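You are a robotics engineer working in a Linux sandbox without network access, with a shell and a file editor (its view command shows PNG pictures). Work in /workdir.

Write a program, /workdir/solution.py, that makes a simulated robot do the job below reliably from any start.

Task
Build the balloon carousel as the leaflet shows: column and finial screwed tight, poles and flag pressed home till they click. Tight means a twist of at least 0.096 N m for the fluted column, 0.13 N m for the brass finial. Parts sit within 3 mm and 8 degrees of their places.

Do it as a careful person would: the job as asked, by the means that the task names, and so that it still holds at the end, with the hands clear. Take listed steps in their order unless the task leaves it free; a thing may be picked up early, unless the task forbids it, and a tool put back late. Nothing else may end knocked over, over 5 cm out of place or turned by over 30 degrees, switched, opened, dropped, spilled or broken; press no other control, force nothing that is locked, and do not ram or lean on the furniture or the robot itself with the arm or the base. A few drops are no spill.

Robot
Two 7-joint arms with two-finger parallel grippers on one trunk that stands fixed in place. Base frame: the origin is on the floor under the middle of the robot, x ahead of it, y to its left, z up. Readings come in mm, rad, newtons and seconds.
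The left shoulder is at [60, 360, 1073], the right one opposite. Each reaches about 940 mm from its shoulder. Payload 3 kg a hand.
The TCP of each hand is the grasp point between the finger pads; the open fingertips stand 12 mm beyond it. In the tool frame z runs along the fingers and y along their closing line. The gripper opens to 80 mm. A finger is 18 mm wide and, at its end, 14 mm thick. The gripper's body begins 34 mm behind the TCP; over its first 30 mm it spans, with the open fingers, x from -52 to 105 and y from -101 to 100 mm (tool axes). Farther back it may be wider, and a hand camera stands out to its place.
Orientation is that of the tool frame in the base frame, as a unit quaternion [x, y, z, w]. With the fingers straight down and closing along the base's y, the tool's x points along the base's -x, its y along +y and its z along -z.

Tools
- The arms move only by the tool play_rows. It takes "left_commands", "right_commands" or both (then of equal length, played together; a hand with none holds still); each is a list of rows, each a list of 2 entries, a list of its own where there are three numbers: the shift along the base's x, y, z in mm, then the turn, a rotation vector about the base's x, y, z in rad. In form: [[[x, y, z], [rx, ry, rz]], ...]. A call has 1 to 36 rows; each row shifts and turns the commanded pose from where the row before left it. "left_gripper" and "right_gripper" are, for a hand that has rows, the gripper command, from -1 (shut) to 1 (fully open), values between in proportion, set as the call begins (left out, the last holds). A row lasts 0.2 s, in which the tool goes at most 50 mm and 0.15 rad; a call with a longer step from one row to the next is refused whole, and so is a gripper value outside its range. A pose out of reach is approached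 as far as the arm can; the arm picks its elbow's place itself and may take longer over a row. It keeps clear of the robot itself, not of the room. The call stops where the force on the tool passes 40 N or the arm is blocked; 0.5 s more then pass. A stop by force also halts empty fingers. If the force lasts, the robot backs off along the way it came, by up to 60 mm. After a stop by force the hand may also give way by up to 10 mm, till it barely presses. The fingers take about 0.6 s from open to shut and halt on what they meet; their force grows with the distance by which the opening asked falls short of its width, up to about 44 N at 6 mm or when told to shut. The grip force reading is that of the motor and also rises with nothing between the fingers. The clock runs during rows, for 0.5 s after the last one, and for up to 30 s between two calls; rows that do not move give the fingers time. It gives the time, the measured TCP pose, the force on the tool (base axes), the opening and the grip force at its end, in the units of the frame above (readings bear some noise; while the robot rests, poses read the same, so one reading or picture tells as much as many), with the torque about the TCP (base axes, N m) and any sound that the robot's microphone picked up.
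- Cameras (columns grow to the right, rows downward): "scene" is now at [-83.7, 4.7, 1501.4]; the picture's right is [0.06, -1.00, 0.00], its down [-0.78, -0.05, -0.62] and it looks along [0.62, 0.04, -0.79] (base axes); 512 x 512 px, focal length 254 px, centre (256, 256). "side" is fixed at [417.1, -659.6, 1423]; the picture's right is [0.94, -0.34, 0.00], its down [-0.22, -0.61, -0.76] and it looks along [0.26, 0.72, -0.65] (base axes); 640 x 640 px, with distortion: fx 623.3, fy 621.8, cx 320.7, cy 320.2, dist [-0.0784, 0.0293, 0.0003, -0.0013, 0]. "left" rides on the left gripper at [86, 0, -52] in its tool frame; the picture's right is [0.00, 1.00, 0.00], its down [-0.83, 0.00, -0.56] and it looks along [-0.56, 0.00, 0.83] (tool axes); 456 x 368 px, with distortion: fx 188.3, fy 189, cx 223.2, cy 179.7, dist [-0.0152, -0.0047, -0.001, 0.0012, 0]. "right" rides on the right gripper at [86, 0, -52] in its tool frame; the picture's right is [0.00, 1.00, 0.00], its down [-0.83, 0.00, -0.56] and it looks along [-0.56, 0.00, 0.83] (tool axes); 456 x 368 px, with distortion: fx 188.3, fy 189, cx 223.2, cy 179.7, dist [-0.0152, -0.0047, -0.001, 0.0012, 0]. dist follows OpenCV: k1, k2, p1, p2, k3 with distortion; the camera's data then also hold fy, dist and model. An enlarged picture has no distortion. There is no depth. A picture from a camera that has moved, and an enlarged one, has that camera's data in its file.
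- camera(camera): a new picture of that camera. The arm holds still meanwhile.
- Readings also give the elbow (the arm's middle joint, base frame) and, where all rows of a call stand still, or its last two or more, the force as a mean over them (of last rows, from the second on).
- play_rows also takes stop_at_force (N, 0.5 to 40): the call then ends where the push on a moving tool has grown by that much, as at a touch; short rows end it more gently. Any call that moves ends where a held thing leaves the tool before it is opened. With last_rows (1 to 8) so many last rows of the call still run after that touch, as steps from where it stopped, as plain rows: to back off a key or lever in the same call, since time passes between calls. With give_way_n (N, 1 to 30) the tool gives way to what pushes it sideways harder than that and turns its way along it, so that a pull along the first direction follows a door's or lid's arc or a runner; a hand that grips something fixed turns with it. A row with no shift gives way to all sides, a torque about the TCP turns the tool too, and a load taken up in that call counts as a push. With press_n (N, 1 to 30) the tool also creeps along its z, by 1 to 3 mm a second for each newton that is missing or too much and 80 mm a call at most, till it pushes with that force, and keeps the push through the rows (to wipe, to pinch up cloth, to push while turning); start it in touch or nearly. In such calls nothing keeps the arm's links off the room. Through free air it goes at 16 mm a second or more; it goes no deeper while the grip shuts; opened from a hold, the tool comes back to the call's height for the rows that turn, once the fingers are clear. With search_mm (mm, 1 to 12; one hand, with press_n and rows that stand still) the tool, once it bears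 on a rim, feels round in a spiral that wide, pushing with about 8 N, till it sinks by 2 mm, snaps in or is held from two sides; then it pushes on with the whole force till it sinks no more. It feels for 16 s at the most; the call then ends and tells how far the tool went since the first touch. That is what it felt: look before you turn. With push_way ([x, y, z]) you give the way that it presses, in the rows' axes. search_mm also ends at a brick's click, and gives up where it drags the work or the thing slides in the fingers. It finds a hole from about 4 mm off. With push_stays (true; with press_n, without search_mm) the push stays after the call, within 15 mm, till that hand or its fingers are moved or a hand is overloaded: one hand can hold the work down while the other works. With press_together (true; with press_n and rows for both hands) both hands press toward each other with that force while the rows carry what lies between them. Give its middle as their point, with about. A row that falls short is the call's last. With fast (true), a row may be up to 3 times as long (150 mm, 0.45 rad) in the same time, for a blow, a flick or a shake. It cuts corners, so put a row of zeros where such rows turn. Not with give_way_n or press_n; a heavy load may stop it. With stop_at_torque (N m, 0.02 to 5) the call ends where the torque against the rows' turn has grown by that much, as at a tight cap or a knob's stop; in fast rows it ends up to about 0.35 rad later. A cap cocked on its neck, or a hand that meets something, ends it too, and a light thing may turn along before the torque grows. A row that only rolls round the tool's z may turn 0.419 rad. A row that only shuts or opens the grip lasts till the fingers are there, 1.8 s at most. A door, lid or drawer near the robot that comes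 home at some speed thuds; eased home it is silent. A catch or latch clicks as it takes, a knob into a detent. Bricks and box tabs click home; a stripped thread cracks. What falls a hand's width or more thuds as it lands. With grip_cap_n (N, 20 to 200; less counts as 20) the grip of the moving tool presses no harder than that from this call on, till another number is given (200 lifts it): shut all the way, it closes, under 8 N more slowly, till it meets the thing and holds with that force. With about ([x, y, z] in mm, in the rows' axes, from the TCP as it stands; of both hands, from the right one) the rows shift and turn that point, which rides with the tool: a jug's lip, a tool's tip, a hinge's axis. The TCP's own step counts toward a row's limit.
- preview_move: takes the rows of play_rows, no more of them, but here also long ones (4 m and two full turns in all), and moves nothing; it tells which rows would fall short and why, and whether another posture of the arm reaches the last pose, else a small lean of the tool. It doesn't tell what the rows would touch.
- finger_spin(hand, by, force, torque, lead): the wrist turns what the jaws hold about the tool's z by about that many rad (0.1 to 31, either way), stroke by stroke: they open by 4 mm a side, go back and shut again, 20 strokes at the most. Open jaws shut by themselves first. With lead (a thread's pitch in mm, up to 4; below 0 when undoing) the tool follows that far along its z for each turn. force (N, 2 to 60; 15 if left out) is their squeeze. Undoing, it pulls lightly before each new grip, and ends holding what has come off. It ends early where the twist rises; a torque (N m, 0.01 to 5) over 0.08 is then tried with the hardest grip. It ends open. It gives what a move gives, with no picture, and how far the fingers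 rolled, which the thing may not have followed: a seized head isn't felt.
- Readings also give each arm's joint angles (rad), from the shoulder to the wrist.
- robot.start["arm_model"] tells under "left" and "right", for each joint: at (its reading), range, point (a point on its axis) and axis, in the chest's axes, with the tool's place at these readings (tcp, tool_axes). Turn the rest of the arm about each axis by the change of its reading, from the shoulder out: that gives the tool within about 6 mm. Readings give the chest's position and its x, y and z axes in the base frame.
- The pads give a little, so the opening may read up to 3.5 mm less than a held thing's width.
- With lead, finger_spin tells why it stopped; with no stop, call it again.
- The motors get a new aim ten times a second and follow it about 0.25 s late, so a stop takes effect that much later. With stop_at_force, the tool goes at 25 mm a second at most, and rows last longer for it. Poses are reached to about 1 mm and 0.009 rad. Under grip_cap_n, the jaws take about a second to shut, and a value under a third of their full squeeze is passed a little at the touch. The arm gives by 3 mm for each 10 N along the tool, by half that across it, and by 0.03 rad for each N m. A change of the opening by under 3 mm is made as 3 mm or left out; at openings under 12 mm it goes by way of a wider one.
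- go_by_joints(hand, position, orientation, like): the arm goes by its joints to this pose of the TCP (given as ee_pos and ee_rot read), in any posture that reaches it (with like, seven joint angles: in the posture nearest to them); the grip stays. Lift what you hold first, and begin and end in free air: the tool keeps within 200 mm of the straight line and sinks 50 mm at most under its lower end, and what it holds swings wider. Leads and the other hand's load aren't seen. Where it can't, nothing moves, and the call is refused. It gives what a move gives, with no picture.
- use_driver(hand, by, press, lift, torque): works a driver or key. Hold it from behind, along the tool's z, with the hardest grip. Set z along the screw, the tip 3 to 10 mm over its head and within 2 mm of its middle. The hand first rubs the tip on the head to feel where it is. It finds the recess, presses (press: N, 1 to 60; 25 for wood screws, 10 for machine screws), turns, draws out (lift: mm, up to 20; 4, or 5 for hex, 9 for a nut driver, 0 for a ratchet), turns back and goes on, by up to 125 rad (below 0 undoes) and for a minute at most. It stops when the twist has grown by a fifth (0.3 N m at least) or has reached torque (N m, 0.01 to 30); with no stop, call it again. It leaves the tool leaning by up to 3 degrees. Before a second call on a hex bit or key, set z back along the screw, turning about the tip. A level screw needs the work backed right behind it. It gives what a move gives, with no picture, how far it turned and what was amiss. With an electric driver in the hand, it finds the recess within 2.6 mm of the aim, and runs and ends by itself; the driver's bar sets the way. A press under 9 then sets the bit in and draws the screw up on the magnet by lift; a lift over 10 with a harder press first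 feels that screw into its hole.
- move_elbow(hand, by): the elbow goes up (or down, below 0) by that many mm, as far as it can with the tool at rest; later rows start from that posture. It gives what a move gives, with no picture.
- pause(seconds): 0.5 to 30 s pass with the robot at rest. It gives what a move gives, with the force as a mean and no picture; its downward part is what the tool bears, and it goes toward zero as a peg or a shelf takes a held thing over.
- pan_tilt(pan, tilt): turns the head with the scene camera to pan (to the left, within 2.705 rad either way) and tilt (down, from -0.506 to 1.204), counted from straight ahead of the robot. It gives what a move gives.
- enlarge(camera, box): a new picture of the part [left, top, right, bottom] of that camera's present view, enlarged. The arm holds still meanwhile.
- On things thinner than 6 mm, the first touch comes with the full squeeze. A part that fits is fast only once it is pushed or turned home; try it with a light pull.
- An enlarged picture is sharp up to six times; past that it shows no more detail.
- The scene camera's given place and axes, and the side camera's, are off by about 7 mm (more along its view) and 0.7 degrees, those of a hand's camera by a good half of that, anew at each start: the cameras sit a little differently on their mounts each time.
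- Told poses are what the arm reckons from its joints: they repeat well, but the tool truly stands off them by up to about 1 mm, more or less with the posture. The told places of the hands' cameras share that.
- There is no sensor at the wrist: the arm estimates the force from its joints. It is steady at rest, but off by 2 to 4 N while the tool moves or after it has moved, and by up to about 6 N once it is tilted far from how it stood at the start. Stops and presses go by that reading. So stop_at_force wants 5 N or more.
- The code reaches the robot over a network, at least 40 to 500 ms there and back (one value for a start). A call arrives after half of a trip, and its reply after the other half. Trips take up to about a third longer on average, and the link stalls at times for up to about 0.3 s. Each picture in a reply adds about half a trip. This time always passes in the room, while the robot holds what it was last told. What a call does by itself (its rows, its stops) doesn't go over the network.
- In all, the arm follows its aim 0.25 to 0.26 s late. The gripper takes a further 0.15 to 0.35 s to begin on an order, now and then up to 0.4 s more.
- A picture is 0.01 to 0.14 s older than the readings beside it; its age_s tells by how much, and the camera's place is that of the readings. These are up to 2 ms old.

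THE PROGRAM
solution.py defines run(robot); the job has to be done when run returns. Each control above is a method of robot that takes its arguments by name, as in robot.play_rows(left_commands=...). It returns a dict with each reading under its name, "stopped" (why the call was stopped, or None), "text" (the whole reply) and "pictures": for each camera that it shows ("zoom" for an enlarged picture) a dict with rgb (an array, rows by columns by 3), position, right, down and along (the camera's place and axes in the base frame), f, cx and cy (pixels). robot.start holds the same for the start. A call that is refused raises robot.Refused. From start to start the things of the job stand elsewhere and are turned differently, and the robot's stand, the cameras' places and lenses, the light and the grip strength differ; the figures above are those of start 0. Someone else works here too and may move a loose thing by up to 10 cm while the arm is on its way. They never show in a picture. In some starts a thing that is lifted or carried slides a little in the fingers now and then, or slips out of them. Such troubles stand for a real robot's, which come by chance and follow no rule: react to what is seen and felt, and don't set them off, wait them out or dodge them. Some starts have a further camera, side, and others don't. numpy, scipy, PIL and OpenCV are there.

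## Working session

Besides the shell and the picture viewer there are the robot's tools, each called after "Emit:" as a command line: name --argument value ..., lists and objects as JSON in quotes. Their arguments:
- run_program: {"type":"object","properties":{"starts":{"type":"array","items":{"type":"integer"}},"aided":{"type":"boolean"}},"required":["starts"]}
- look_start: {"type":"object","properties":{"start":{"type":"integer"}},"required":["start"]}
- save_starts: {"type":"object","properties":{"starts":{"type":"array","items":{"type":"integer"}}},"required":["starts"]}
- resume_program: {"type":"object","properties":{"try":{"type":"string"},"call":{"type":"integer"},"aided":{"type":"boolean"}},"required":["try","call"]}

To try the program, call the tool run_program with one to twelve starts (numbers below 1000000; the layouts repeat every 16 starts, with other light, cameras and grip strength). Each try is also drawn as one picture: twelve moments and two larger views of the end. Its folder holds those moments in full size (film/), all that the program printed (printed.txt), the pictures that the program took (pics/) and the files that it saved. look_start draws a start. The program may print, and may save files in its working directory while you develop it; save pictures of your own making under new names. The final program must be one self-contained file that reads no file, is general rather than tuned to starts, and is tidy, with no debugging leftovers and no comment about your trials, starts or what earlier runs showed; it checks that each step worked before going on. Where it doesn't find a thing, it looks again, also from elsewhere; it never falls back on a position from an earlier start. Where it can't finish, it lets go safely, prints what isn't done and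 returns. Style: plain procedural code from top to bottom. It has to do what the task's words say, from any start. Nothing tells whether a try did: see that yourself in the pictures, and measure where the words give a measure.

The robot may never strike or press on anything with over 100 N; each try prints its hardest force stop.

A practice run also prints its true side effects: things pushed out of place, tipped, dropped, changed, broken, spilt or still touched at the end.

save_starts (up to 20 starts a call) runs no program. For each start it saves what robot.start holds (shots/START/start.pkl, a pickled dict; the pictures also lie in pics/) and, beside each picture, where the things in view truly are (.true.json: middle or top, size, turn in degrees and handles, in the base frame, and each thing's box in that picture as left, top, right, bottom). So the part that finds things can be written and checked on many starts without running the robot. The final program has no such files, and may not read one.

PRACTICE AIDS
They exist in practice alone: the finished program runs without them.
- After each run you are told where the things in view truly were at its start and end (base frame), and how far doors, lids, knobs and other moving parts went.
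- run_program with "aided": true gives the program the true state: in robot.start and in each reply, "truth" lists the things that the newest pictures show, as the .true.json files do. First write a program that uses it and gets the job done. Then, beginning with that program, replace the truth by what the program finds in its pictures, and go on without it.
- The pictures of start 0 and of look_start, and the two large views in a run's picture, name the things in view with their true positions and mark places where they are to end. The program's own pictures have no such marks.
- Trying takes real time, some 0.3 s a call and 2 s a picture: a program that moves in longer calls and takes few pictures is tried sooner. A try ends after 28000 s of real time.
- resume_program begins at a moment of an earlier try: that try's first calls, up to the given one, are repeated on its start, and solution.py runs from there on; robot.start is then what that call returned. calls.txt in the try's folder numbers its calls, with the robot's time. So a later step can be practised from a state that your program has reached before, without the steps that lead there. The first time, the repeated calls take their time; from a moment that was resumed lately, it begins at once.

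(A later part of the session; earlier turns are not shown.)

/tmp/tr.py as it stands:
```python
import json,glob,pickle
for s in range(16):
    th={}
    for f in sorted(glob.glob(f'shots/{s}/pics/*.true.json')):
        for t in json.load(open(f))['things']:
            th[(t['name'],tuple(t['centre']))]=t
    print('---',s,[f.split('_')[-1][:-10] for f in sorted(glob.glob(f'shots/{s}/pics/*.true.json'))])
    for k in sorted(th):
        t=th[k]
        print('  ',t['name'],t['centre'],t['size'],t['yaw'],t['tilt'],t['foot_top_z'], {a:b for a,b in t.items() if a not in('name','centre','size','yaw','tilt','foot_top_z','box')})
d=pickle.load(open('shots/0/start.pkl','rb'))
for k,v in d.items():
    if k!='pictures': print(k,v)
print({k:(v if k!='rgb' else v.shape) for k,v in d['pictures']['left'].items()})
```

```bash
cd /workdir; python3 /tmp/tr.py | sed -n '150,400p' | cut -c1-2500
```

```text
   peg board [771.0, 260.0, 732.0] [170.0, 60.0, 25.0] -84.0 0 [720.0, 745.0] {}
   straw hat brim [650.0, -530.0, 729.0] [160.0, 160.0, 18.0] -78.0 0 [720.0, 738.0] {}
   striped canopy [604.0, 193.0, 739.0] [120.0, 120.0, 38.0] -25.0 0 [720.0, 758.0] {}
--- 9 ['left', 'right', 'scene', 'side']
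   brass finial [694.0, 372.0, 734.0] [25.0, 25.0, 29.0] 42.0 0 [720.0, 749.0] {}
   brass pole [636.0, -203.0, 788.0] [13.0, 13.0, 122.0] -98.0 0 [727.0, 849.0] {}
   brass pole [695.0, -211.0, 788.0] [13.0, 13.0, 122.0] -98.0 0 [727.0, 849.0] {}
   brass pole [755.0, -219.0, 788.0] [13.0, 13.0, 122.0] -98.0 0 [727.0, 849.0] {}
   brass pole [814.0, -227.0, 788.0] [13.0, 13.0, 122.0] -98.0 0 [727.0, 849.0] {}
   carousel base [719.0, 69.0, 747.0] [136.0, 136.0, 54.0] 179.0 0 [720.0, 774.0] {}
   carousel parts board [721.0, -247.0, 738.0] [120.0, 230.0, 36.0] -98.0 0 [720.0, 756.0] {}
   fluted column [799.0, 219.0, 803.0] [24.0, 24.0, 139.0] -97.0 0 [734.0, 873.0] {}
   hat band [795.0, -430.0, 726.0] [58.0, 58.0, 13.0] -90.0 0 [720.0, 733.0] {}
   little balloon [551.0, -74.0, 745.0] [31.0, 31.0, 50.0] -172.0 0 [720.0, 770.0] {}
   little balloon [687.0, -95.0, 745.0] [31.0, 31.0, 50.0] -90.0 0 [720.0, 770.0] {}
   little balloon [801.0, -115.0, 745.0] [31.0, 31.0, 50.0] -178.0 0 [720.0, 770.0] {}
   little balloon [861.0, -136.0, 745.0] [31.0, 31.0, 50.0] -170.0 0 [720.0, 770.0] {}
   little flag [585.0, 100.0, 725.0] [27.0, 14.0, 36.0] -124.0 92 [714.0, 735.0] {}
   straw hat brim [650.0, -480.0, 729.0] [160.0, 160.0, 18.0] -78.0 0 [720.0, 738.0] {}
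   striped canopy [615.0, 258.0, 739.0] [120.0, 120.0, 38.0] -14.0 0 [720.0, 758.0] {}
--- 10 ['left', 'right', 'scene', 'side']
   brass finial [716.0, 205.0, 734.0] [25.0, 25.0, 29.0] -23.0 0 [720.0, 749.0] {}
   brass pole [594.0, -214.0, 788.0] [13.0, 13.0, 122.0] -87.0 0 [727.0, 849.0] {}
   brass pole [654.0, -211.0, 788.0] [13.0, 13.0, 122.0] -87.0 0 [727.0, 849.0] {}
   brass pole [714.0, -208.0, 788.0] [13.0, 13.0, 122.0] -87.0 0 [727.0, 849.0] {}
   brass pole [774.0, -204.0, 788.0] [13.0, 13.0, 122.0] -87.0 0 [727.0, 849.0] {}
   carousel base [697.0, -72.0, 747.0] [136.0, 136.0, 54.0] 73.0 0 [720.0, 774.0] {}
   carousel parts board [685.0, -241.0, 738.0] [120.0, 230.0, 36.0] -87.0 0 [720.0, 756.0] {}
   fluted column [771.0, 199.0, 803.0] [24.0, 24.0, 139.0] -66.0 0 [734.0, 873.0] {}
   little balloon [553.0, -365.0, 745.0] [31.0, 31.0, 50.0] -106.0 0 [720.0, 770.0] {}
   little balloon [658.0, 49.0, 745.0] [31.0, 31.0, 50.0] 71.0 0 [720.0, 770.0] {}
   little balloon [677.0, -354.0, 745.0] [31.0, 31.0, 50.0] -113.0 0 [720.0, 770.0] {}
   little balloon [760.0, -343.0, 745.0] [31.0, 31.0, 50.0] 105.0 0 [720.0, 770.0] {}
   little flag [696.0, 122.0, 725.0] [27.0, 14.0, 36.0] 155.0 92 [714.0, 735.0] {}
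   peg board [748.0, 249.0, 732.0] [170.0, 60.0, 25.0] -66.0 0 [720.0, 745.0] {}
   straw hat brim [650.0, -530.0, 729.0] [160.0, 160.0, 18.0] -78.0 0 [720.0, 738.0] {}
   striped canopy [576.0, 174.0, 739.0] [120.0, 120.0, 38.0] -42.0 0 [720.0, 758.0] {}
--- 11 ['left', 'right', 'scene', 'side']
   brass finial [753.0, 405.0, 734.0] [25.0, 25.0, 29.0] -35.0 0 [720.0, 749.0] {}
   brass pole [614.0, -236.0, 788.0] [13.0, 13.0, 122.0] -80.0 0 [727.0, 849.0] {}
   brass pole [673.0, -225.0, 788.0] [13.0, 13.0, 122.0] -80.0 0 [727.0, 849.0] {}
   brass pole [732.0, -215.0, 788.0] [13.0, 13.0, 122.0] -80.0 0 [727.0, 849.0] {}
   brass pole [791.0, -204.0, 788.0] [13.0, 13.0, 122.0] -80.0 0 [727.0, 849.0] {}
   carousel base [624.0, 30.0, 747.0] [136.0, 136.0, 54.0] -94.0 0 [720.0, 774.0] {}
   fluted column [774.0, 213.0, 803.0] [24.0, 24.0, 139.0] -64.0 0 [734.0, 873.0] {}
   hat block [720.0, -680.0, 749.0] [124.0, 124.0, 58.0] -90.0 0 [720.0, 778.0] {}
   little balloon [680.0, -108.0, 745.0] [31.0, 31.0, 50.0] -54.0 0 [720.0, 770.0] {}
   little balloon [755.0, -127.0, 745.0] [31.0, 31.0, 50.0] 163.0 0 [720.0, 770.0] {}
   little balloon [771.0, -46.0, 745.0] [31.0, 31.0, 50.0] -39.0 0 [720.0, 770.0] {}
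   little balloon [860.0, 56.0, 745.0] [31.0, 31.0, 50.0] -12.0 0 [720.0, 770.0] {}
   little flag [733.0, 181.0, 726.0] [27.0, 14.0, 36.0] -10.0 102 [713.0, 740.0] {}
   peg board [750.0, 262.0, 732.0] [170.0, 60.0, 25.0] -64.0 0 [720.0, 745.0] {}
   straw hat brim [650.0, -480.0, 729.0] [160.0, 160.0, 18.0] -78.0 0 [720.0, 738.0] {}
   striped canopy [602.0, 178.0, 739.0] [120.0, 120.0, 38.0] 179.0 0 [720.0, 758.0] {}
--- 12 ['left', 'right', 'scene', 'side']
   brass finial [851.0, 317.0, 734.0] [25.0, 25.0, 29.0] -170.0 0 [720.0, 749.0] {}
   brass pole [615.0, -68.0, 788.0] [13.0, 13.0, 122.0] -100.0 0 [727.0, 849.0] {}
   brass pole [674.0, -79.0, 788.0] [13.0, 13.0, 122.0] -100.0 0 [727.0, 849.0] {}
   brass pole [733.0, -90.0, 788.0] [13.0, 13.0, 122.0] -100.0 0 [727.0, 849.0] {}
   brass pole [792.0, -100.0, 788.0] [13.0, 13.0, 122.0] -100.0 0 [727.0, 849.0] {}
   carousel base [774.0, 94.0, 747.0] [136.0, 136.0, 54.0] 61.0 0 [720.0, 774.0] {}
   carousel parts board [698.0, -116.0, 738.0] [120.0, 230.0, 36.0] -100.0 0 [720.0, 756.0] {}
   fluted column [790.0, 261.0, 803.0] [24.0, 24.0, 139.0] -93.0 0 [734.0, 873.0] {}
   little balloon [536.0, 128.0, 745.0] [31.0, 31.0, 50.0] -23.0 0 [720.0, 770.0] {}
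   little balloon [737.0, -281.0, 745.0] [31.0, 31.0, 50.0] -122.0 0 [720.0, 770.0] {}
   little balloon [868.0, -163.0, 745.0] [31.0, 31.0, 50.0] -112.0 0 [720.0, 770.0] {}
   little balloon [877.0, -226.0, 745.0] [31.0, 31.0, 50.0] -54.0 0 [720.0, 770.0] {}
   little flag [764.0, 444.0, 726.0] [27.0, 14.0, 36.0] 37.0 102 [713.0, 740.0] {}
   peg board [793.0, 316.0, 732.0] [170.0, 60.0, 25.0] -93.0 0 [720.0, 745.0] {}
   straw hat brim [650.0, -430.0, 729.0] [160.0, 160.0, 18.0] -78.0 0 [720.0, 738.0] {}
   striped canopy [638.0, 369.0, 739.0] [120.0, 120.0, 38.0] 166.0 0 [720.0, 758.0] {}
--- 13 ['left', 'right', 'scene', 'side']
   brass finial [568.0, 261.0, 734.0] [25.0, 25.0, 29.0] 21.0 0 [720.0, 749.0] {}
   brass pole [584.0, -92.0, 788.0] [13.0, 13.0, 122.0] -81.0 0 [727.0, 849.0] {}
   brass pole [643.0, -83.0, 788.0] [13.0, 13.0, 122.0] -81.0 0 [727.0, 849.0] {}
   brass pole [702.0, -73.0, 788.0] [13.0, 13.0, 122.0] -81.0 0 [727.0, 849.0] {}
   brass pole [761.0, -64.0, 788.0] [13.0, 13.0, 122.0] -81.0 0 [727.0, 849.0] {}
   carousel base [711.0, 89.0, 747.0] [136.0, 136.0, 54.0] 54.0 0 [720.0, 774.0] {}
   carousel parts board [678.0, -110.0, 738.0] [120.0, 230.0, 36.0] -81.0 0 [720.0, 756.0] {}
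   fluted column [813.0, 329.0, 803.0] [24.0, 24.0, 139.0] -72.0 0 [734.0, 873.0] {}
   hat band [795.0, -330.0, 726.0] [58.0, 58.0, 13.0] -90.0 0 [720.0, 733.0] {}
   little balloon [537.0, 54.0, 745.0] [31.0, 31.0, 50.0] 89.0 0 [720.0, 770.0] {}
   little balloon [653.0, -195.0, 745.0] [31.0, 31.0, 50.0] 84.0 0 [720.0, 770.0] {}
   little balloon [775.0, -154.0, 763.0] [31.0, 31.0, 50.0] -118.0 0 [738.0, 788.0] {}
   little balloon [821.0, -220.0, 745.0] [31.0, 31.0, 50.0] -7.0 0 [720.0, 770.0] {}
   little flag [668.0, 253.0, 726.0] [27.0, 14.0, 36.0] -54.0 102 [713.0, 740.0] {}
   straw hat brim [650.0, -380.0, 729.0] [160.0, 160.0, 18.0] -78.0 0 [720.0, 738.0] {}
   striped canopy [622.0, 418.0, 739.0] [120.0, 120.0, 38.0] -50.0 0 [720.0, 758.0] {}
--- 14 ['left', 'right', 'scene', 'side']
   brass finial [831.0, 426.0, 734.0] [25.0, 25.0, 29.0] -57.0 0 [720.0, 749.0] {}
   brass pole [647.0, -122.0, 788.0] [13.0, 13.0, 122.0] -88.0 0 [727.0, 849.0] {}
   brass pole [707.0, -119.0, 788.0] [13.0, 13.0, 122.0] -88.0 0 [727.0, 849.0] {}
   brass pole [767.0, -116.0, 788.0] [13.0, 13.0, 122.0] -88.0 0 [727.0, 849.0] {}
   brass pole [826.0, -114.0, 788.0] [13.0, 13.0, 122.0] -88.0 0 [727.0, 849.0] {}
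   carousel base [660.0, 58.0, 747.0] [136.0, 136.0, 54.0] -24.0 0 [720.0, 774.0] {}
   carousel parts board [738.0, -150.0, 738.0] [120.0, 230.0, 36.0] -88.0 0 [720.0, 756.0] {}
   fluted column [822.0, 273.0, 803.0] [24.0, 24.0, 139.0] -89.0 0 [734.0, 873.0] {}
   hat band [795.0, -380.0, 726.0] [58.0, 58.0, 13.0] -90.0 0 [720.0, 733.0] {}
   little balloon [554.0, -225.0, 745.0] [31.0, 31.0, 50.0] -167.0 0 [720.0, 770.0] {}
   little balloon [571.0, -63.0, 745.0] [31.0, 31.0, 50.0] 177.0 0 [720.0, 770.0] {}
   little balloon [653.0, -246.0, 745.0] [31.0, 31.0, 50.0] -143.0 0 [720.0, 770.0] {}
   little balloon [828.0, 118.0, 745.0] [31.0, 31.0, 50.0] 43.0 0 [720.0, 770.0] {}
   little flag [625.0, 191.0, 725.0] [27.0, 14.0, 36.0] -159.0 92 [714.0, 735.0] {}
   straw hat brim [650.0, -430.0, 729.0] [160.0, 160.0, 18.0] -78.0 0 [720.0, 738.0] {}
   striped canopy [654.0, 367.0, 739.0] [120.0, 120.0, 38.0] -57.0 0 [720.0, 758.0] {}
--- 15 ['left', 'right', 'scene', 'side']
   brass finial [779.0, 200.0, 734.0] [25.0, 25.0, 29.0] 153.0 0 [720.0, 749.0] {}
   brass pole [655.0, -173.0, 788.0] [13.0, 13.0, 122.0] -81.0 0 [727.0, 849.0] {}
   brass pole [714.0, -164.0, 788.0] [13.0, 13.0, 122.0] -81.0 0 [727.0, 849.0] {}
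   brass pole [773.0, -155.0, 788.0] [13.0, 13.0, 122.0] -81.0 0 [727.0, 849.0] {}
   brass pole [833.0, -146.0, 788.0] [13.0, 13.0, 122.0] -81.0 0 [727.0, 849.0] {}
   carousel base [737.0, 60.0, 747.0] [136.0, 136.0, 54.0] -91.0 0 [720.0, 774.0] {}
   carousel parts board [749.0, -191.0, 738.0] [120.0, 230.0, 36.0] -81.0 0 [720.0, 756.0] {}
   fluted column [759.0, 248.0, 803.0] [24.0, 24.0, 139.0] -96.0 0 [734.0, 873.0] {}
   little balloon [561.0, -50.0, 745.0] [31.0, 31.0, 50.0] -59.0 0 [720.0, 770.0] {}
   little balloon [601.0, 53.0, 745.0] [31.0, 31.0, 50.0] -98.0 0 [720.0, 770.0] {}
   little balloon [723.0, -245.0, 763.0] [31.0, 31.0, 50.0] 106.0 0 [738.0, 788.0] {}
   little balloon [769.0, -64.0, 745.0] [31.0, 31.0, 50.0] -40.0 0 [720.0, 770.0] {}
   little flag [544.0, 183.0, 726.0] [27.0, 14.0, 36.0] -164.0 102 [713.0, 740.0] {}
   peg board [765.0, 303.0, 732.0] [170.0, 60.0, 25.0] -96.0 0 [720.0, 745.0] {}
   straw hat brim [650.0, -480.0, 729.0] [160.0, 160.0, 18.0] -78.0 0 [720.0, 738.0] {}
   striped canopy [605.0, 323.0, 739.0] [120.0, 120.0, 38.0] -35.0 0 [720.0, 758.0] {}
stopped None
text time: 0.0
left_ee_pos: [481.9, 255.4, 1068.3]
left_ee_rot: [0.0, 1.0, 0.0, 0.0]
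left_force: [0.0, 0.0, 0.0]
left_ft_torque: [0.0, 0.0, 0.0]
left_opening: 80.1
left_grip_force: 0.1
left_joint angles: [0.103, -0.339, 0.133, 2.438, 0.051, 1.04, 0.202]
left_elbow: [31.0, 351.9, 1397.8]
right_ee_pos: [524.4, -206.1, 1025.6]
right_ee_rot: [0.0, 1.0, 0.001, 0.0]
right_force: [0.0, 0.0, 0.0]
right_ft_torque: [0.0, 0.0, 0.0]
right_opening: 80.1
right_grip_force: 0.0
right_joint angles: [0.227, -0.12, 0.093, 2.334, 0.014, 0.929, 0.309]
right_elbow: [101.1, -343.0, 1397.2]
chest position: [-0.1, 0.0, 1073.1]
chest axes: [[1.0, 0.0, 0.0], [0.0, 1.0, 0.0], [0.0, 0.0, 1.0]]
head pan, tilt: [0.059, 0.904]
time 0.0
left_ee_pos [481.9, 255.4, 1068.3]
left_ee_rot [0.0, 1.0, 0.0, 0.0]
left_force [0.0, 0.0, 0.0]
left_ft_torque [0.0, 0.0, 0.0]
left_opening 80.1
left_grip_force 0.1
left_joint angles [0.103, -0.339, 0.133, 2.438, 0.051, 1.04, 0.202]
left_elbow [31.0, 351.9, 1397.8]
right_ee_pos [524.4, -206.1, 1025.6]
right_ee_rot [0.0, 1.0, 0.001, 0.0]
right_force [0.0, 0.0, 0.0]
right_ft_torque [0.0, 0.0, 0.0]
right_opening 80.1
right_grip_force 0.0
right_joint angles [0.227, -0.12, 0.093, 2.334, 0.014, 0.929, 0.309]
right_elbow [101.1, -343.0, 1397.2]
chest position [-0.1, 0.0, 1073.1]
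chest axes [[1.0, 0.0, 0.0], [0.0, 1.0, 0.0], [0.0, 0.0, 1.0]]
head pan, tilt [0.059, 0.904]
arm_model {'left': {'at': [0.1028, -0.33929, 0.13265, 2.43753, 0.05096, 1.04091, 0.20281], 'range': [[-2.86234, 2.86234], [-1.72788, 1.72788], [-2.86234, 2.86234], [0.10472, 3.03687], [-2.86234, 2.86234], [-0.57596, 3.12414], [-3.64774, 2.07694]], 'point': [[60.0, 360.0, 0.0], [60.0, 360.0, 0.0], [-44.6, 370.8, 298.0], [31.0, 352.0, 325.2], [395.5, 273.0, 202.3], [395.5, 273.0, 202.3], [481.8, 255.4, 95.3]], 'axis': [[0.0, 0.0, -1.0], [0.1026, 0.9947, 0.0], [0.331, -0.0342, -0.943], [0.2257, 0.9732, 0.044], [-0.8454, 0.1732, 0.5053], [0.2007, 0.9796, 0.0], [-0.0001, 0.0001, 1.0]], 'slides': [False, False, False, False, False, False, False], 'tcp': [481.8, 255.3, -4.7], 'tool_axes': [[-1.0, -0.0007, -0.0001], [-0.0007, 1.0, -0.0001], [0.0001, -0.0001, -1.0]]}, 'right': {'at': [0.22689, -0.12025, 0.0918, 2.33281, 0.01466, 0.92782, 0.3098], 'range': [[-2.86234, 2.86234], [-1.72788, 1.72788], [-2.86234, 2.86234], [0.10472, 3.03687], [-2.86234, 2.86234], [-0.57596, 3.12414], [-3.64774, 2.07694]], 'point': [[60.0, -360.0, 0.0], [60.0, -360.0, 0.0], [23.1, -368.5, 313.7], [100.8, -342.8, 323.6], [440.4, -233.0, 159.6], [440.4, -233.0, 159.6], [524.3, -206.1, 52.7]], 'axis': [[0.0, 0.0, 1.0], [-0.2249, 0.9744, 0.0], [-0.1169, -0.027, 0.9928], [-0.3125, 0.9498, -0.011], [0.7627, 0.244, -0.599], [-0.3042, 0.9526, 0.0008], [0.0005, 0.001, -1.0]], 'slides': [False, False, False, False, False, False, False], 'tcp': [524.3, -206.0, -47.3], 'tool_axes': [[-1.0, 0.0007, -0.0005], [0.0007, 1.0, 0.001], [0.0005, 0.001, -1.0]]}}
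{'position': array([ 395.5,  254.7, 1120.7]), 'right': array([ 3.0e-04,  1.0e+00, -1.2e-03]), 'down': array([8.276e-01, 5.000e-04, 5.613e-01]), 'along': array([ 0.5613, -0.0012, -0.8276]), 'f': 188.3, 'cx': 223.2, 'cy': 179.7, 'fy': 189.0, 'dist': array([-0.0152, -0.0047, -0.001 ,  0.0012,  0.    ]), 'model': 'radial', 'age_s': 0.117, 'rgb': (368, 456, 3)}
```

View /workdir/start0/pics/000_side.png

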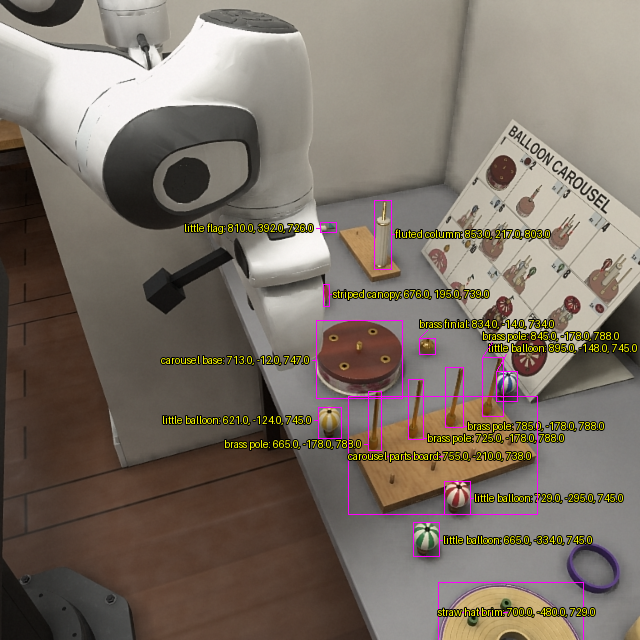

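View /workdir/start0/pics/000_scene.png

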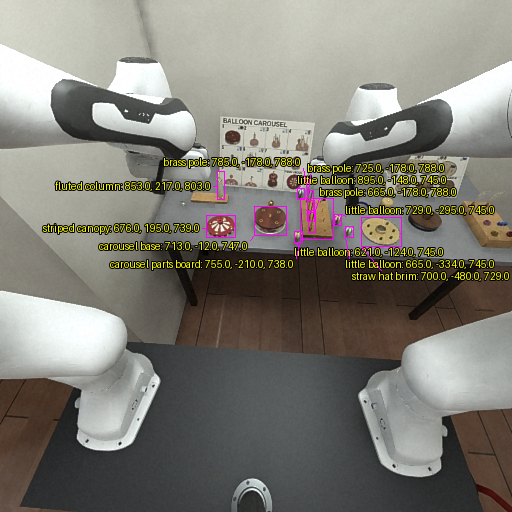

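```bash
cd /workdir; ls runs/002_start0 runs/003_start0 runs/004_start0 runs/005_start10 runs/008_start10 runs/009_start10 runs/010_start10 runs/011_start10 | tr '\n' ' '; cat dev/mont.py
```

```text
runs/002_start0: base_side.png calls.txt film film.png leaf_scene.png leaf_side.png pics printed.txt solution.py  runs/003_start0: bal.png bal_z.png base.png base_z.png calls.txt can.png can_z.png col.png col_z.png film film.png fin.png fin_z.png flag.png flag_z.png leaf00.png leaf01.png leaf02.png leaf10.png leaf11.png leaf12.png leaf20.png leaf21.png leaf22.png pics pole.png pole_z.png printed.txt solution.py  runs/004_start0: cal_left0.png cal_left1.png cal_left2.png cal_left3.png cal_left4.png cal_left5.png cal_left6.png cal_left7.png cal_left8.png cal_right0.png cal_right1.png cal_right2.png cal_right3.png cal_right4.png cal_right5.png cal_right6.png cal_right7.png cal_right8.png calls.txt film film.png log.pkl pics printed.txt solution.py  runs/005_start10: calls.txt col_own.png col_side.png col_side2.png col_under.png film film.png log.pkl pics printed.txt solution.py  runs/008_start10: calls.txt film film.png log.pkl p0_0.png p0_1.png p1_0.png p1_1.png p2_0.png p2_1.png p3_0.png p3_1.png p_own.png p_own2.png p_side.png p_side2.png pics printed.txt solution.py  runs/009_start10: b0_0.png b0_1.png b1_0.png b1_1.png b2_0.png b2_1.png b3_0.png b3_1.png b_own.png b_side.png b_under.png calls.txt film film.png hand0.png hand1.png hand2.png k_own.png k_own0.png k_side.png k_table.png k_under.png log.pkl pics printed.txt solution.py  runs/010_start10: calls.txt f0.png f1.png f_own.png f_side.png f_under.png film film.png hand_a.png hand_b.png k0.png k1.png k2.png log.pkl pics printed.txt solution.py  runs/011_start10: calls.txt film film.png g_own.png g_side.png g_side2.png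 g_side3.png g_table.png log.pkl pics printed.txt solution.py import sys
from PIL import Image, ImageDraw
def mont(files,cols,out,scale=1.0,label=True):
    ims=[Image.open(f).convert('RGB') for f in files]
    w=int(max(i.width for i in ims)*scale); h=int(max(i.height for i in ims)*scale)
    rows=(len(ims)+cols-1)//cols
    M=Image.new('RGB',(w*cols,h*rows))
    for k,(i,f) in enumerate(zip(ims,files)):
        i=i.resize((int(i.width*scale),int(i.height*scale)),Image.LANCZOS)
        if label: ImageDraw.Draw(i).text((3,3),'/'.join(f.split('/')[1:])[-40:],fill=(255,255,0))
        M.paste(i,((k%cols)*w,(k//cols)*h))
    M.save(out)
if __name__=='__main__':
    mont(sys.argv[4:],int(sys.argv[2]),sys.argv[1],float(sys.argv[3]))
```

```bash
cd /workdir; python3 dev/mont.py /tmp/m1.png 3 1 runs/003_start0/leaf0?.png runs/003_start0/leaf1?.png runs/003_start0/leaf2?.png; python3 dev/mont.py /tmp/m2.png 4 0.9 runs/003_start0/{bal,bal_z,base,base_z,can,can_z,col,col_z,fin,fin_z,flag,flag_z,pole,pole_z}.png
```

```text
(no output)
```

View /tmp/m1.png

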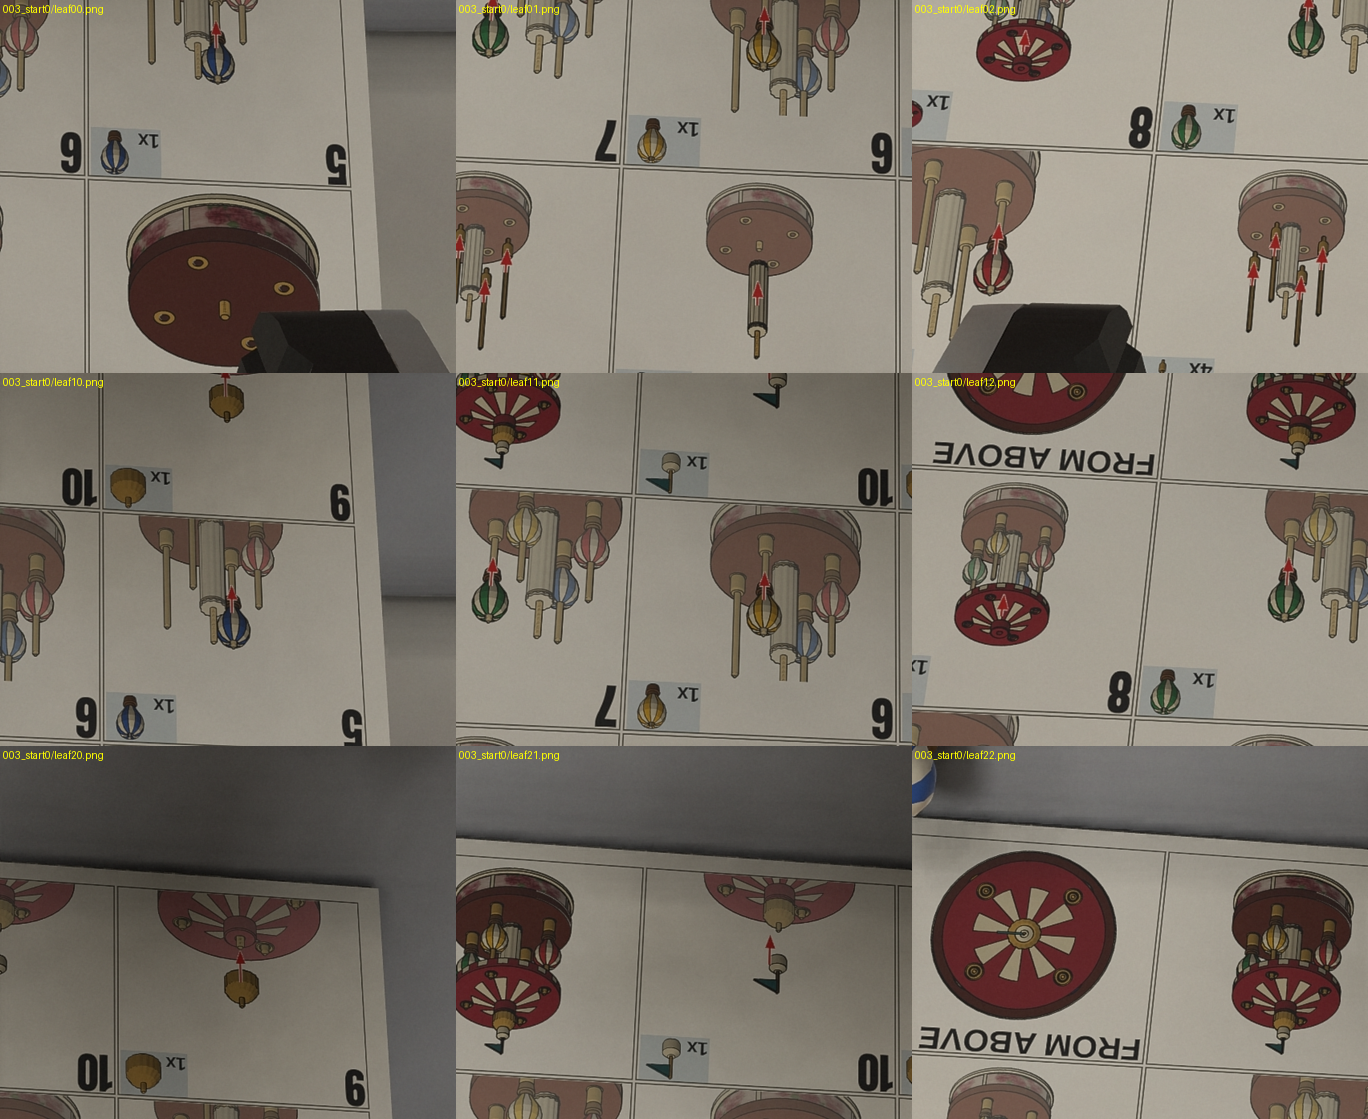

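View /tmp/m2.png

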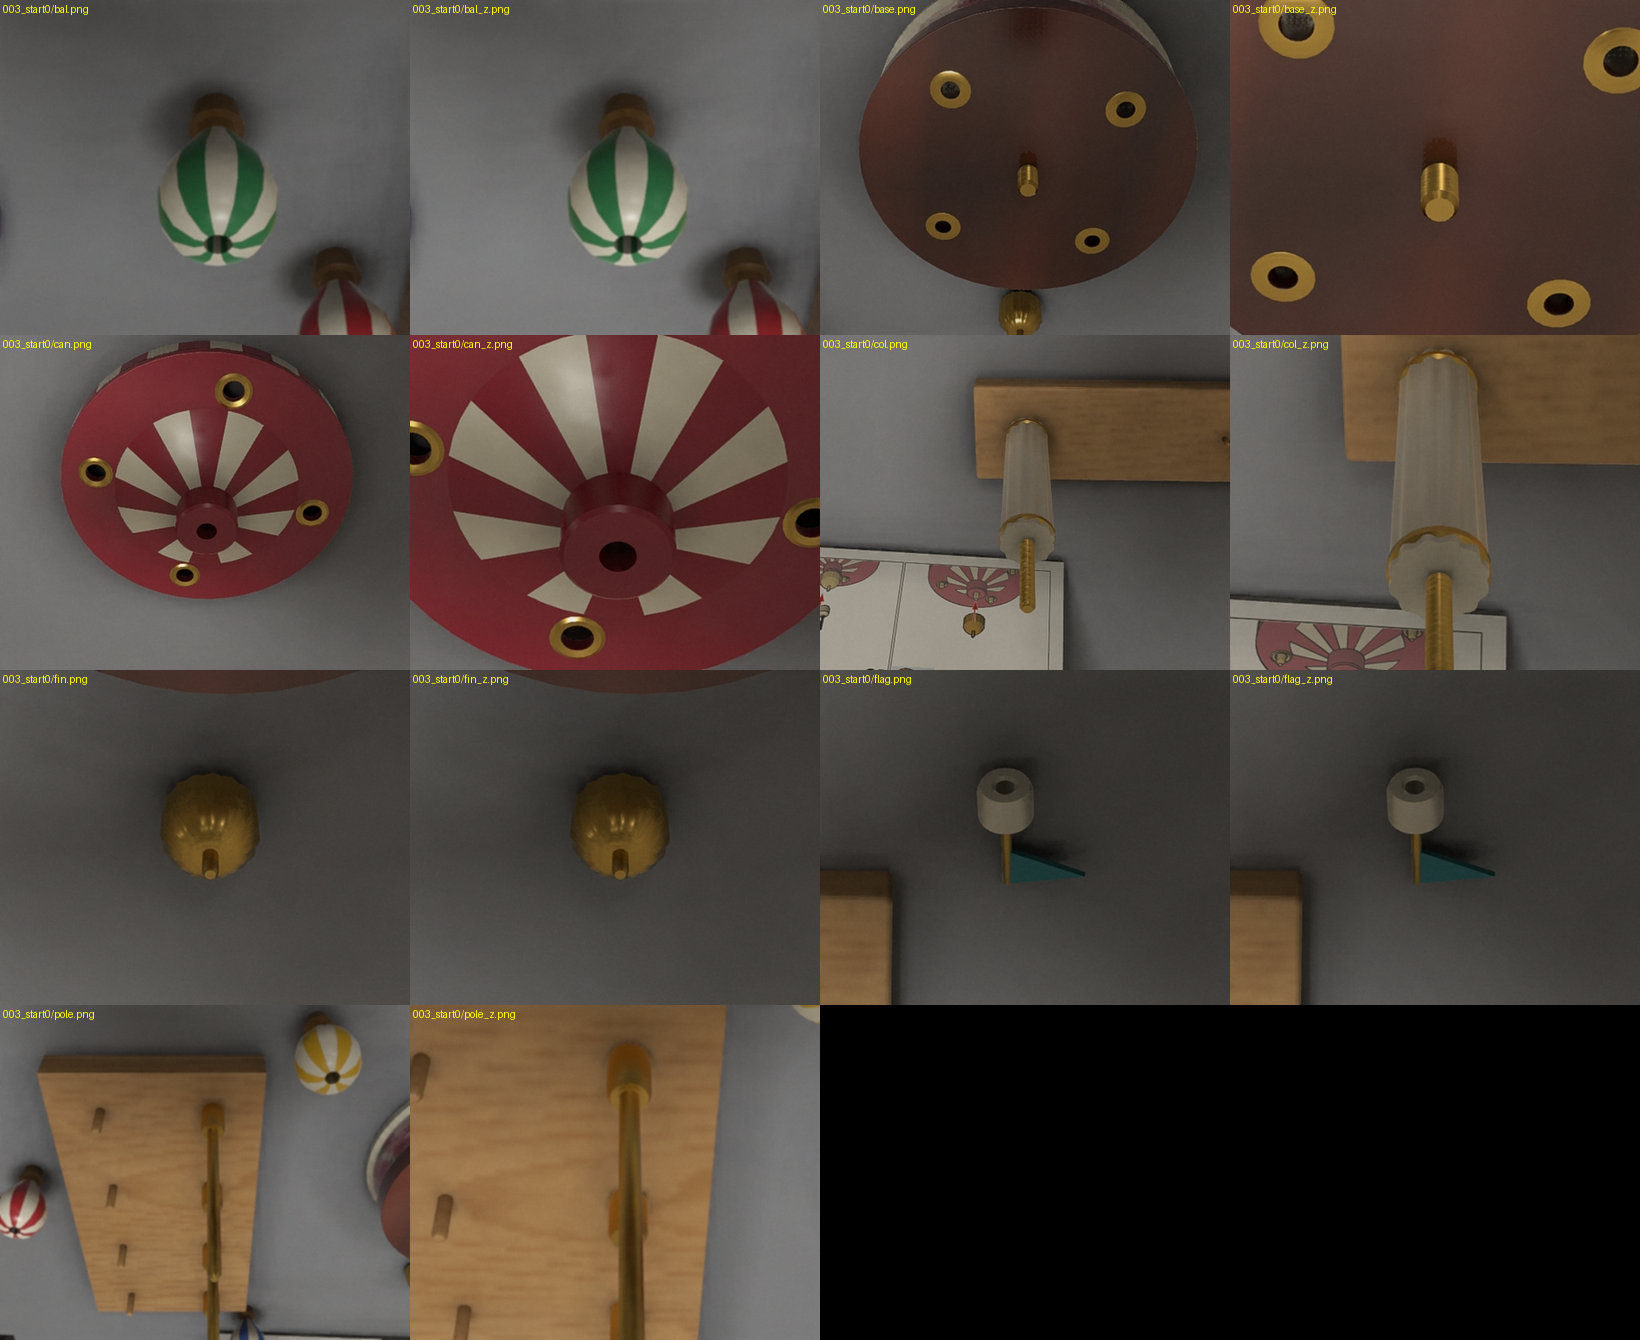

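```bash
cd /workdir; python3 dev/mont.py /tmp/m1.png 4 0.8 $(for s in $(seq 0 15); do echo shots/$s/pics/000_left.png; done)
cat > /tmp/a.py <<'E'
import pickle,numpy as np
from scipy.spatial.transform import Rotation as Rot
np.set_printoptions(suppress=True,linewidth=200)
for s in range(16):
    d=pickle.load(open(f'shots/{s}/start.pkl','rb'))
    out=[s]
    for h in('left','right'):
        c=d['pictures'][h]; R=Rot.from_quat(d[h+'_ee_rot']).as_matrix(); p=np.array(d[h+'_ee_pos'])
        out+=[p.round(),((c['position']-p)@R).round(1),(c['along']@R).round(4),c['f'],c['rgb'].shape[:2]]
    print(*out,d['chest position'])
L=pickle.load(open('runs/004_start0/log.pkl','rb'))
for e in L:
    h=e['hand'];d=e['read'];c=e['pic']
    R=Rot.from_quat(d[h+'_ee_rot']).as_matrix(); p=np.array(d[h+'_ee_pos'])
    print(h,p,((c['position']-p)@R).round(2),(c['along']@R).round(4),(c['right']@R).round(4),d[h+'_joint angles'],d[h+'_elbow'],c.get('age_s'))
E
python3 /tmp/a.py
```

```text
0 [ 482.  255. 1068.] [ 86.4  -0.7 -52.4] [-0.5613 -0.0012  0.8276] 188.3 (368, 456) [ 524. -206. 1026.] [ 86.9   0.8 -51.6] [-0.5617 -0.0028  0.8273] 188.3 (368, 456) [-0.1, 0.0, 1073.1]
1 [ 608.  277. 1010.] [ 86.4  -0.8 -52.4] [-0.5628  0.002   0.8266] 188.3 (368, 456) [ 648. -176. 1042.] [ 86.8   0.6 -51.8] [-0.5626  0.0018  0.8267] 188.3 (368, 456) [-0.0, 0.0, 1073.0]
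2 [ 550.  252. 1042.] [ 85.8   0.8 -52.5] [-0.5614  0.0001  0.8274] 188.3 (368, 456) [ 636. -231. 1001.] [ 86.5  -0.9 -51.4] [-0.563  -0.      0.8265] 188.3 (368, 456) [0.0, 0.1, 1073.0]
3 [563. 314. 988.] [ 85.4  -0.1 -52.5] [-0.5606 -0.0003  0.8281] 188.3 (368, 456) [ 630. -142. 1002.] [ 87.1  -0.7 -51.6] [-0.5609  0.0002  0.8279] 188.3 (368, 456) [-0.0, 0.2, 1073.1]
4 [ 588.  273. 1082.] [ 87.1   0.3 -52.7] [-0.5621  0.0013  0.827 ] 188.3 (368, 456) [ 575. -231. 1007.] [ 84.8  -0.1 -50.7] [-0.5625 -0.0002  0.8267] 188.3 (368, 456) [0.0, 0.0, 1072.9]
5 [ 508.  265. 1063.] [ 85.7  -0.6 -52.5] [-0.5635 -0.0005  0.8261] 188.3 (368, 456) [ 616. -332. 1052.] [ 86.9   0.3 -51.7] [-0.5642 -0.0011  0.8256] 188.3 (368, 456) [-0.0, -0.1, 1073.0]
6 [ 542.  221. 1007.] [ 86.7  -1.1 -52.3] [-0.563   0.001   0.8265] 188.3 (368, 456) [ 585. -222. 1064.] [ 86.8   0.7 -51.3] [-0.5639  0.0013  0.8259] 188.3 (368, 456) [0.0, 0.0, 1072.9]
7 [ 633.  286. 1037.] [ 86.2  -0.4 -52.3] [-0.5624 -0.0012  0.8268] 188.3 (368, 456) [ 568. -238.  991.] [ 87.    0.4 -51.7] [-0.5622 -0.001   0.827 ] 188.3 (368, 456) [-0.0, -0.1, 1073.0]
8 [ 590.  187. 1072.] [ 86.7   0.7 -52.5] [-0.5608  0.0011  0.8279] 188.3 (368, 456) [ 431. -754.  974.] [ 86.1  -0.9 -51.7] [-0.5612  0.0005  0.8276] 188.3 (368, 456) [0.1, 0.1, 1073.1]
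9 [ 457.  253. 1064.] [ 85.7  -0.4 -52.5] [-0.5611  0.0017  0.8278] 188.3 (368, 456) [ 631. -181.  974.] [ 87.   -0.3 -51.5] [-0.562   0.0004  0.8272] 188.3 (368, 456) [-0.2, -0.1, 1073.0]
10 [632. 206. 992.] [ 86.8   1.  -52.3] [-0.5606 -0.0003  0.8281] 188.3 (368, 456) [ 613. -331. 1036.] [ 85.7  -0.3 -51.5] [-0.5607  0.0006  0.828 ] 188.3 (368, 456) [-0.1, 0.0, 1073.0]
11 [ 548.  322. 1004.] [ 87.4   0.4 -52.1] [-0.5633  0.0003  0.8263] 188.3 (368, 456) [ 381. -631.  999.] [ 85.6   0.  -51.5] [-0.5631 -0.0009  0.8264] 188.3 (368, 456) [-0.2, -0.0, 1073.1]
12 [597. 362. 994.] [ 87.   -0.8 -52.1] [-0.5631  0.0018  0.8264] 188.3 (368, 456) [ 578. -182. 1083.] [ 86.5   0.7 -51.4] [-0.5622  0.0012  0.8271] 188.3 (368, 456) [0.1, 0.1, 1072.9]
13 [ 535.  276. 1083.] [ 86.9   0.8 -52.2] [-0.5633 -0.0009  0.8263] 188.3 (368, 456) [ 615. -177. 1037.] [ 85.8  -0.2 -51.6] [-0.5636 -0.0011  0.8261] 188.3 (368, 456) [0.1, 0.1, 1073.2]
14 [ 553.  237. 1005.] [ 86.4   0.6 -52. ] [-0.5636 -0.0006  0.8261] 188.3 (368, 456) [ 596. -187. 1008.] [ 86.1  -0.6 -51.4] [-0.5631  0.      0.8265] 188.3 (368, 456) [-0.1, 0.0, 1073.0]
15 [ 620.  296. 1061.] [ 87.   -0.  -52.5] [-0.5626  0.0006  0.8268] 188.3 (368, 456) [ 541. -141.  990.] [ 86.    0.3 -51.5] [-0.5644 -0.0003  0.8256] 188.3 (368, 456) [-0.1, -0.1, 1073.0]
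left [663.2 -11.7 909.1] [ 86.2   -0.49 -52.23] [-0.5634 -0.0038  0.8263] [-0.0003  1.      0.0045] [0.363, 0.681, 0.239, 1.517, -0.183, 0.969, 0.654] [297.1, 249.1, 1268.1] 0.118
left [688.9  29.4 908. ] [ 86.33  -0.31 -53.  ] [-0.5629  0.0013  0.8265] [0.0033 1.     0.0007] [0.168, 0.714, 0.403, 1.506, -0.314, 0.986, -0.396] [315.0, 284.0, 1262.2] 0.111
left [738.   30.6 909.1] [ 86.03  -0.29 -52.75] [-0.5628  0.0015  0.8265] [0.0028 1.     0.0001] [0.101, 0.909, 0.538, 1.215, -0.457, 1.14, -1.433] [347.1, 288.0, 1211.1] 0.137
left [762.1 -11.5 908.2] [ 86.1   0.5 -52.2] [-0.5625  0.0023  0.8268] [ 0.0028  1.     -0.0008] [0.206, 1.143, 0.632, 0.813, -0.588, 1.319, -2.475] [358.1, 247.9, 1144.1] 0.14
left [766.2 -11.7 906. ] [ 86.37   0.35 -52.31] [-0.5621 -0.0006  0.8271] [-0.0004  1.      0.0006] [0.272, 1.234, 0.618, 0.614, -0.572, 1.421, -2.522] [356.0, 227.9, 1113.9] 0.125
left [713.4 -16.9 916.7] [ 86.32  -0.02 -52.19] [-0.5628 -0.0018  0.8265] [-0.0028  1.      0.0002] [0.438, 1.072, 0.36, 0.805, -0.593, 1.538, -0.831] [333.0, 201.0, 1156.0] 0.139
left [715.2 -16.  916.2] [ 86.16  -0.66 -53.14] [-0.561  -0.0018  0.8278] [-0.0018  1.      0.001 ] [0.518, 1.265, 0.307, 0.428, -0.541, 1.721, -0.789] [329.9, 176.9, 1093.1] 0.114
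left [649.2 -64.5 957.4] [ 87.56  -0.6  -52.46] [-0.5633 -0.0021  0.8263] [-0.0051  1.     -0.0009] [0.651, 0.663, -0.035, 1.398, 0.028, 1.077, 1.309] [268.1, 204.9, 1271.1] 0.118
left [652.5   9.3 860.4] [ 85.85  -1.2  -52.45] [-0.5615  0.      0.8275] [0.002  0.9999 0.0014] [0.478, 0.593, 0.045, 1.918, -0.298, 0.295, 0.429] [276.2, 244.1, 1289.0] 0.138
right [664.7 -12.  909.1] [ 86.9    0.12 -51.2 ] [-0.5614  0.0009  0.8276] [ 0.0007  1.     -0.0007] [0.419, 0.635, 0.126, 1.578, -0.094, 0.935, 0.578] [287.0, -246.9, 1278.9] 0.141
right [688.5 -55.2 908. ] [ 85.78   0.67 -51.35] [-0.5618 -0.0014  0.8274] [-0.0003  1.      0.0015] [0.209, 0.66, 0.297, 1.567, -0.222, 0.953, -0.471] [305.1, -283.1, 1274.2] 0.134
right [736.9 -54.1 908.6] [ 85.39   0.16 -51.83] [-0.562  -0.0023  0.8272] [-0.0041  1.     -0.    ] [0.108, 0.841, 0.452, 1.3, -0.37, 1.084, -1.494] [340.0, -292.9, 1227.9] 0.117
right [762.6 -11.5 909.7] [ 85.91  -0.13 -50.59] [-0.5643 -0.0009  0.8256] [-0.0056  1.     -0.0028] [0.161, 1.054, 0.574, 0.96, -0.52, 1.243, -2.496] [358.2, -267.2, 1168.9] 0.133
right [772.  -11.3 903.6] [ 86.14  -0.04 -51.06] [-0.5643  0.0036  0.8255] [-0.0011  1.     -0.0051] [0.298, 1.279, 0.538, 0.492, -0.476, 1.492, -2.599] [355.9, -225.2, 1095.9] 0.138
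right [713.   -9.2 915.7] [ 85.45   0.16 -52.36] [-0.5625  0.0019  0.8267] [ 0.0032  1.     -0.0001] [0.487, 0.948, 0.143, 0.998, -0.403, 1.417, -0.88] [323.0, -207.1, 1190.9] 0.142
right [714.5 -11.  915.3] [ 85.94   0.34 -51.99] [-0.5628  0.0003  0.8266] [-0.0001  1.     -0.0003] [0.585, 1.187, -0.105, 0.548, -0.115, 1.702, -0.679] [335.0, -188.9, 1115.0] 0.124
right [650.5  41.2 959.6] [ 86.87   0.2  -51.63] [-0.5622 -0.0012  0.8271] [0.0014 1.     0.0025] [0.901, 0.661, -0.398, 1.45, 0.274, 1.089, 1.147] [243.2, -180.9, 1276.0] 0.135
right [653.1 -34.4 859.3] [ 86.54   1.19 -51.79] [-0.5602 -0.0026  0.8284] [-0.0036  1.      0.0007] [0.691, 0.576, -0.182, 1.977, 0.099, 0.248, 0.115] [255.2, -218.1, 1293.9] 0.111
```

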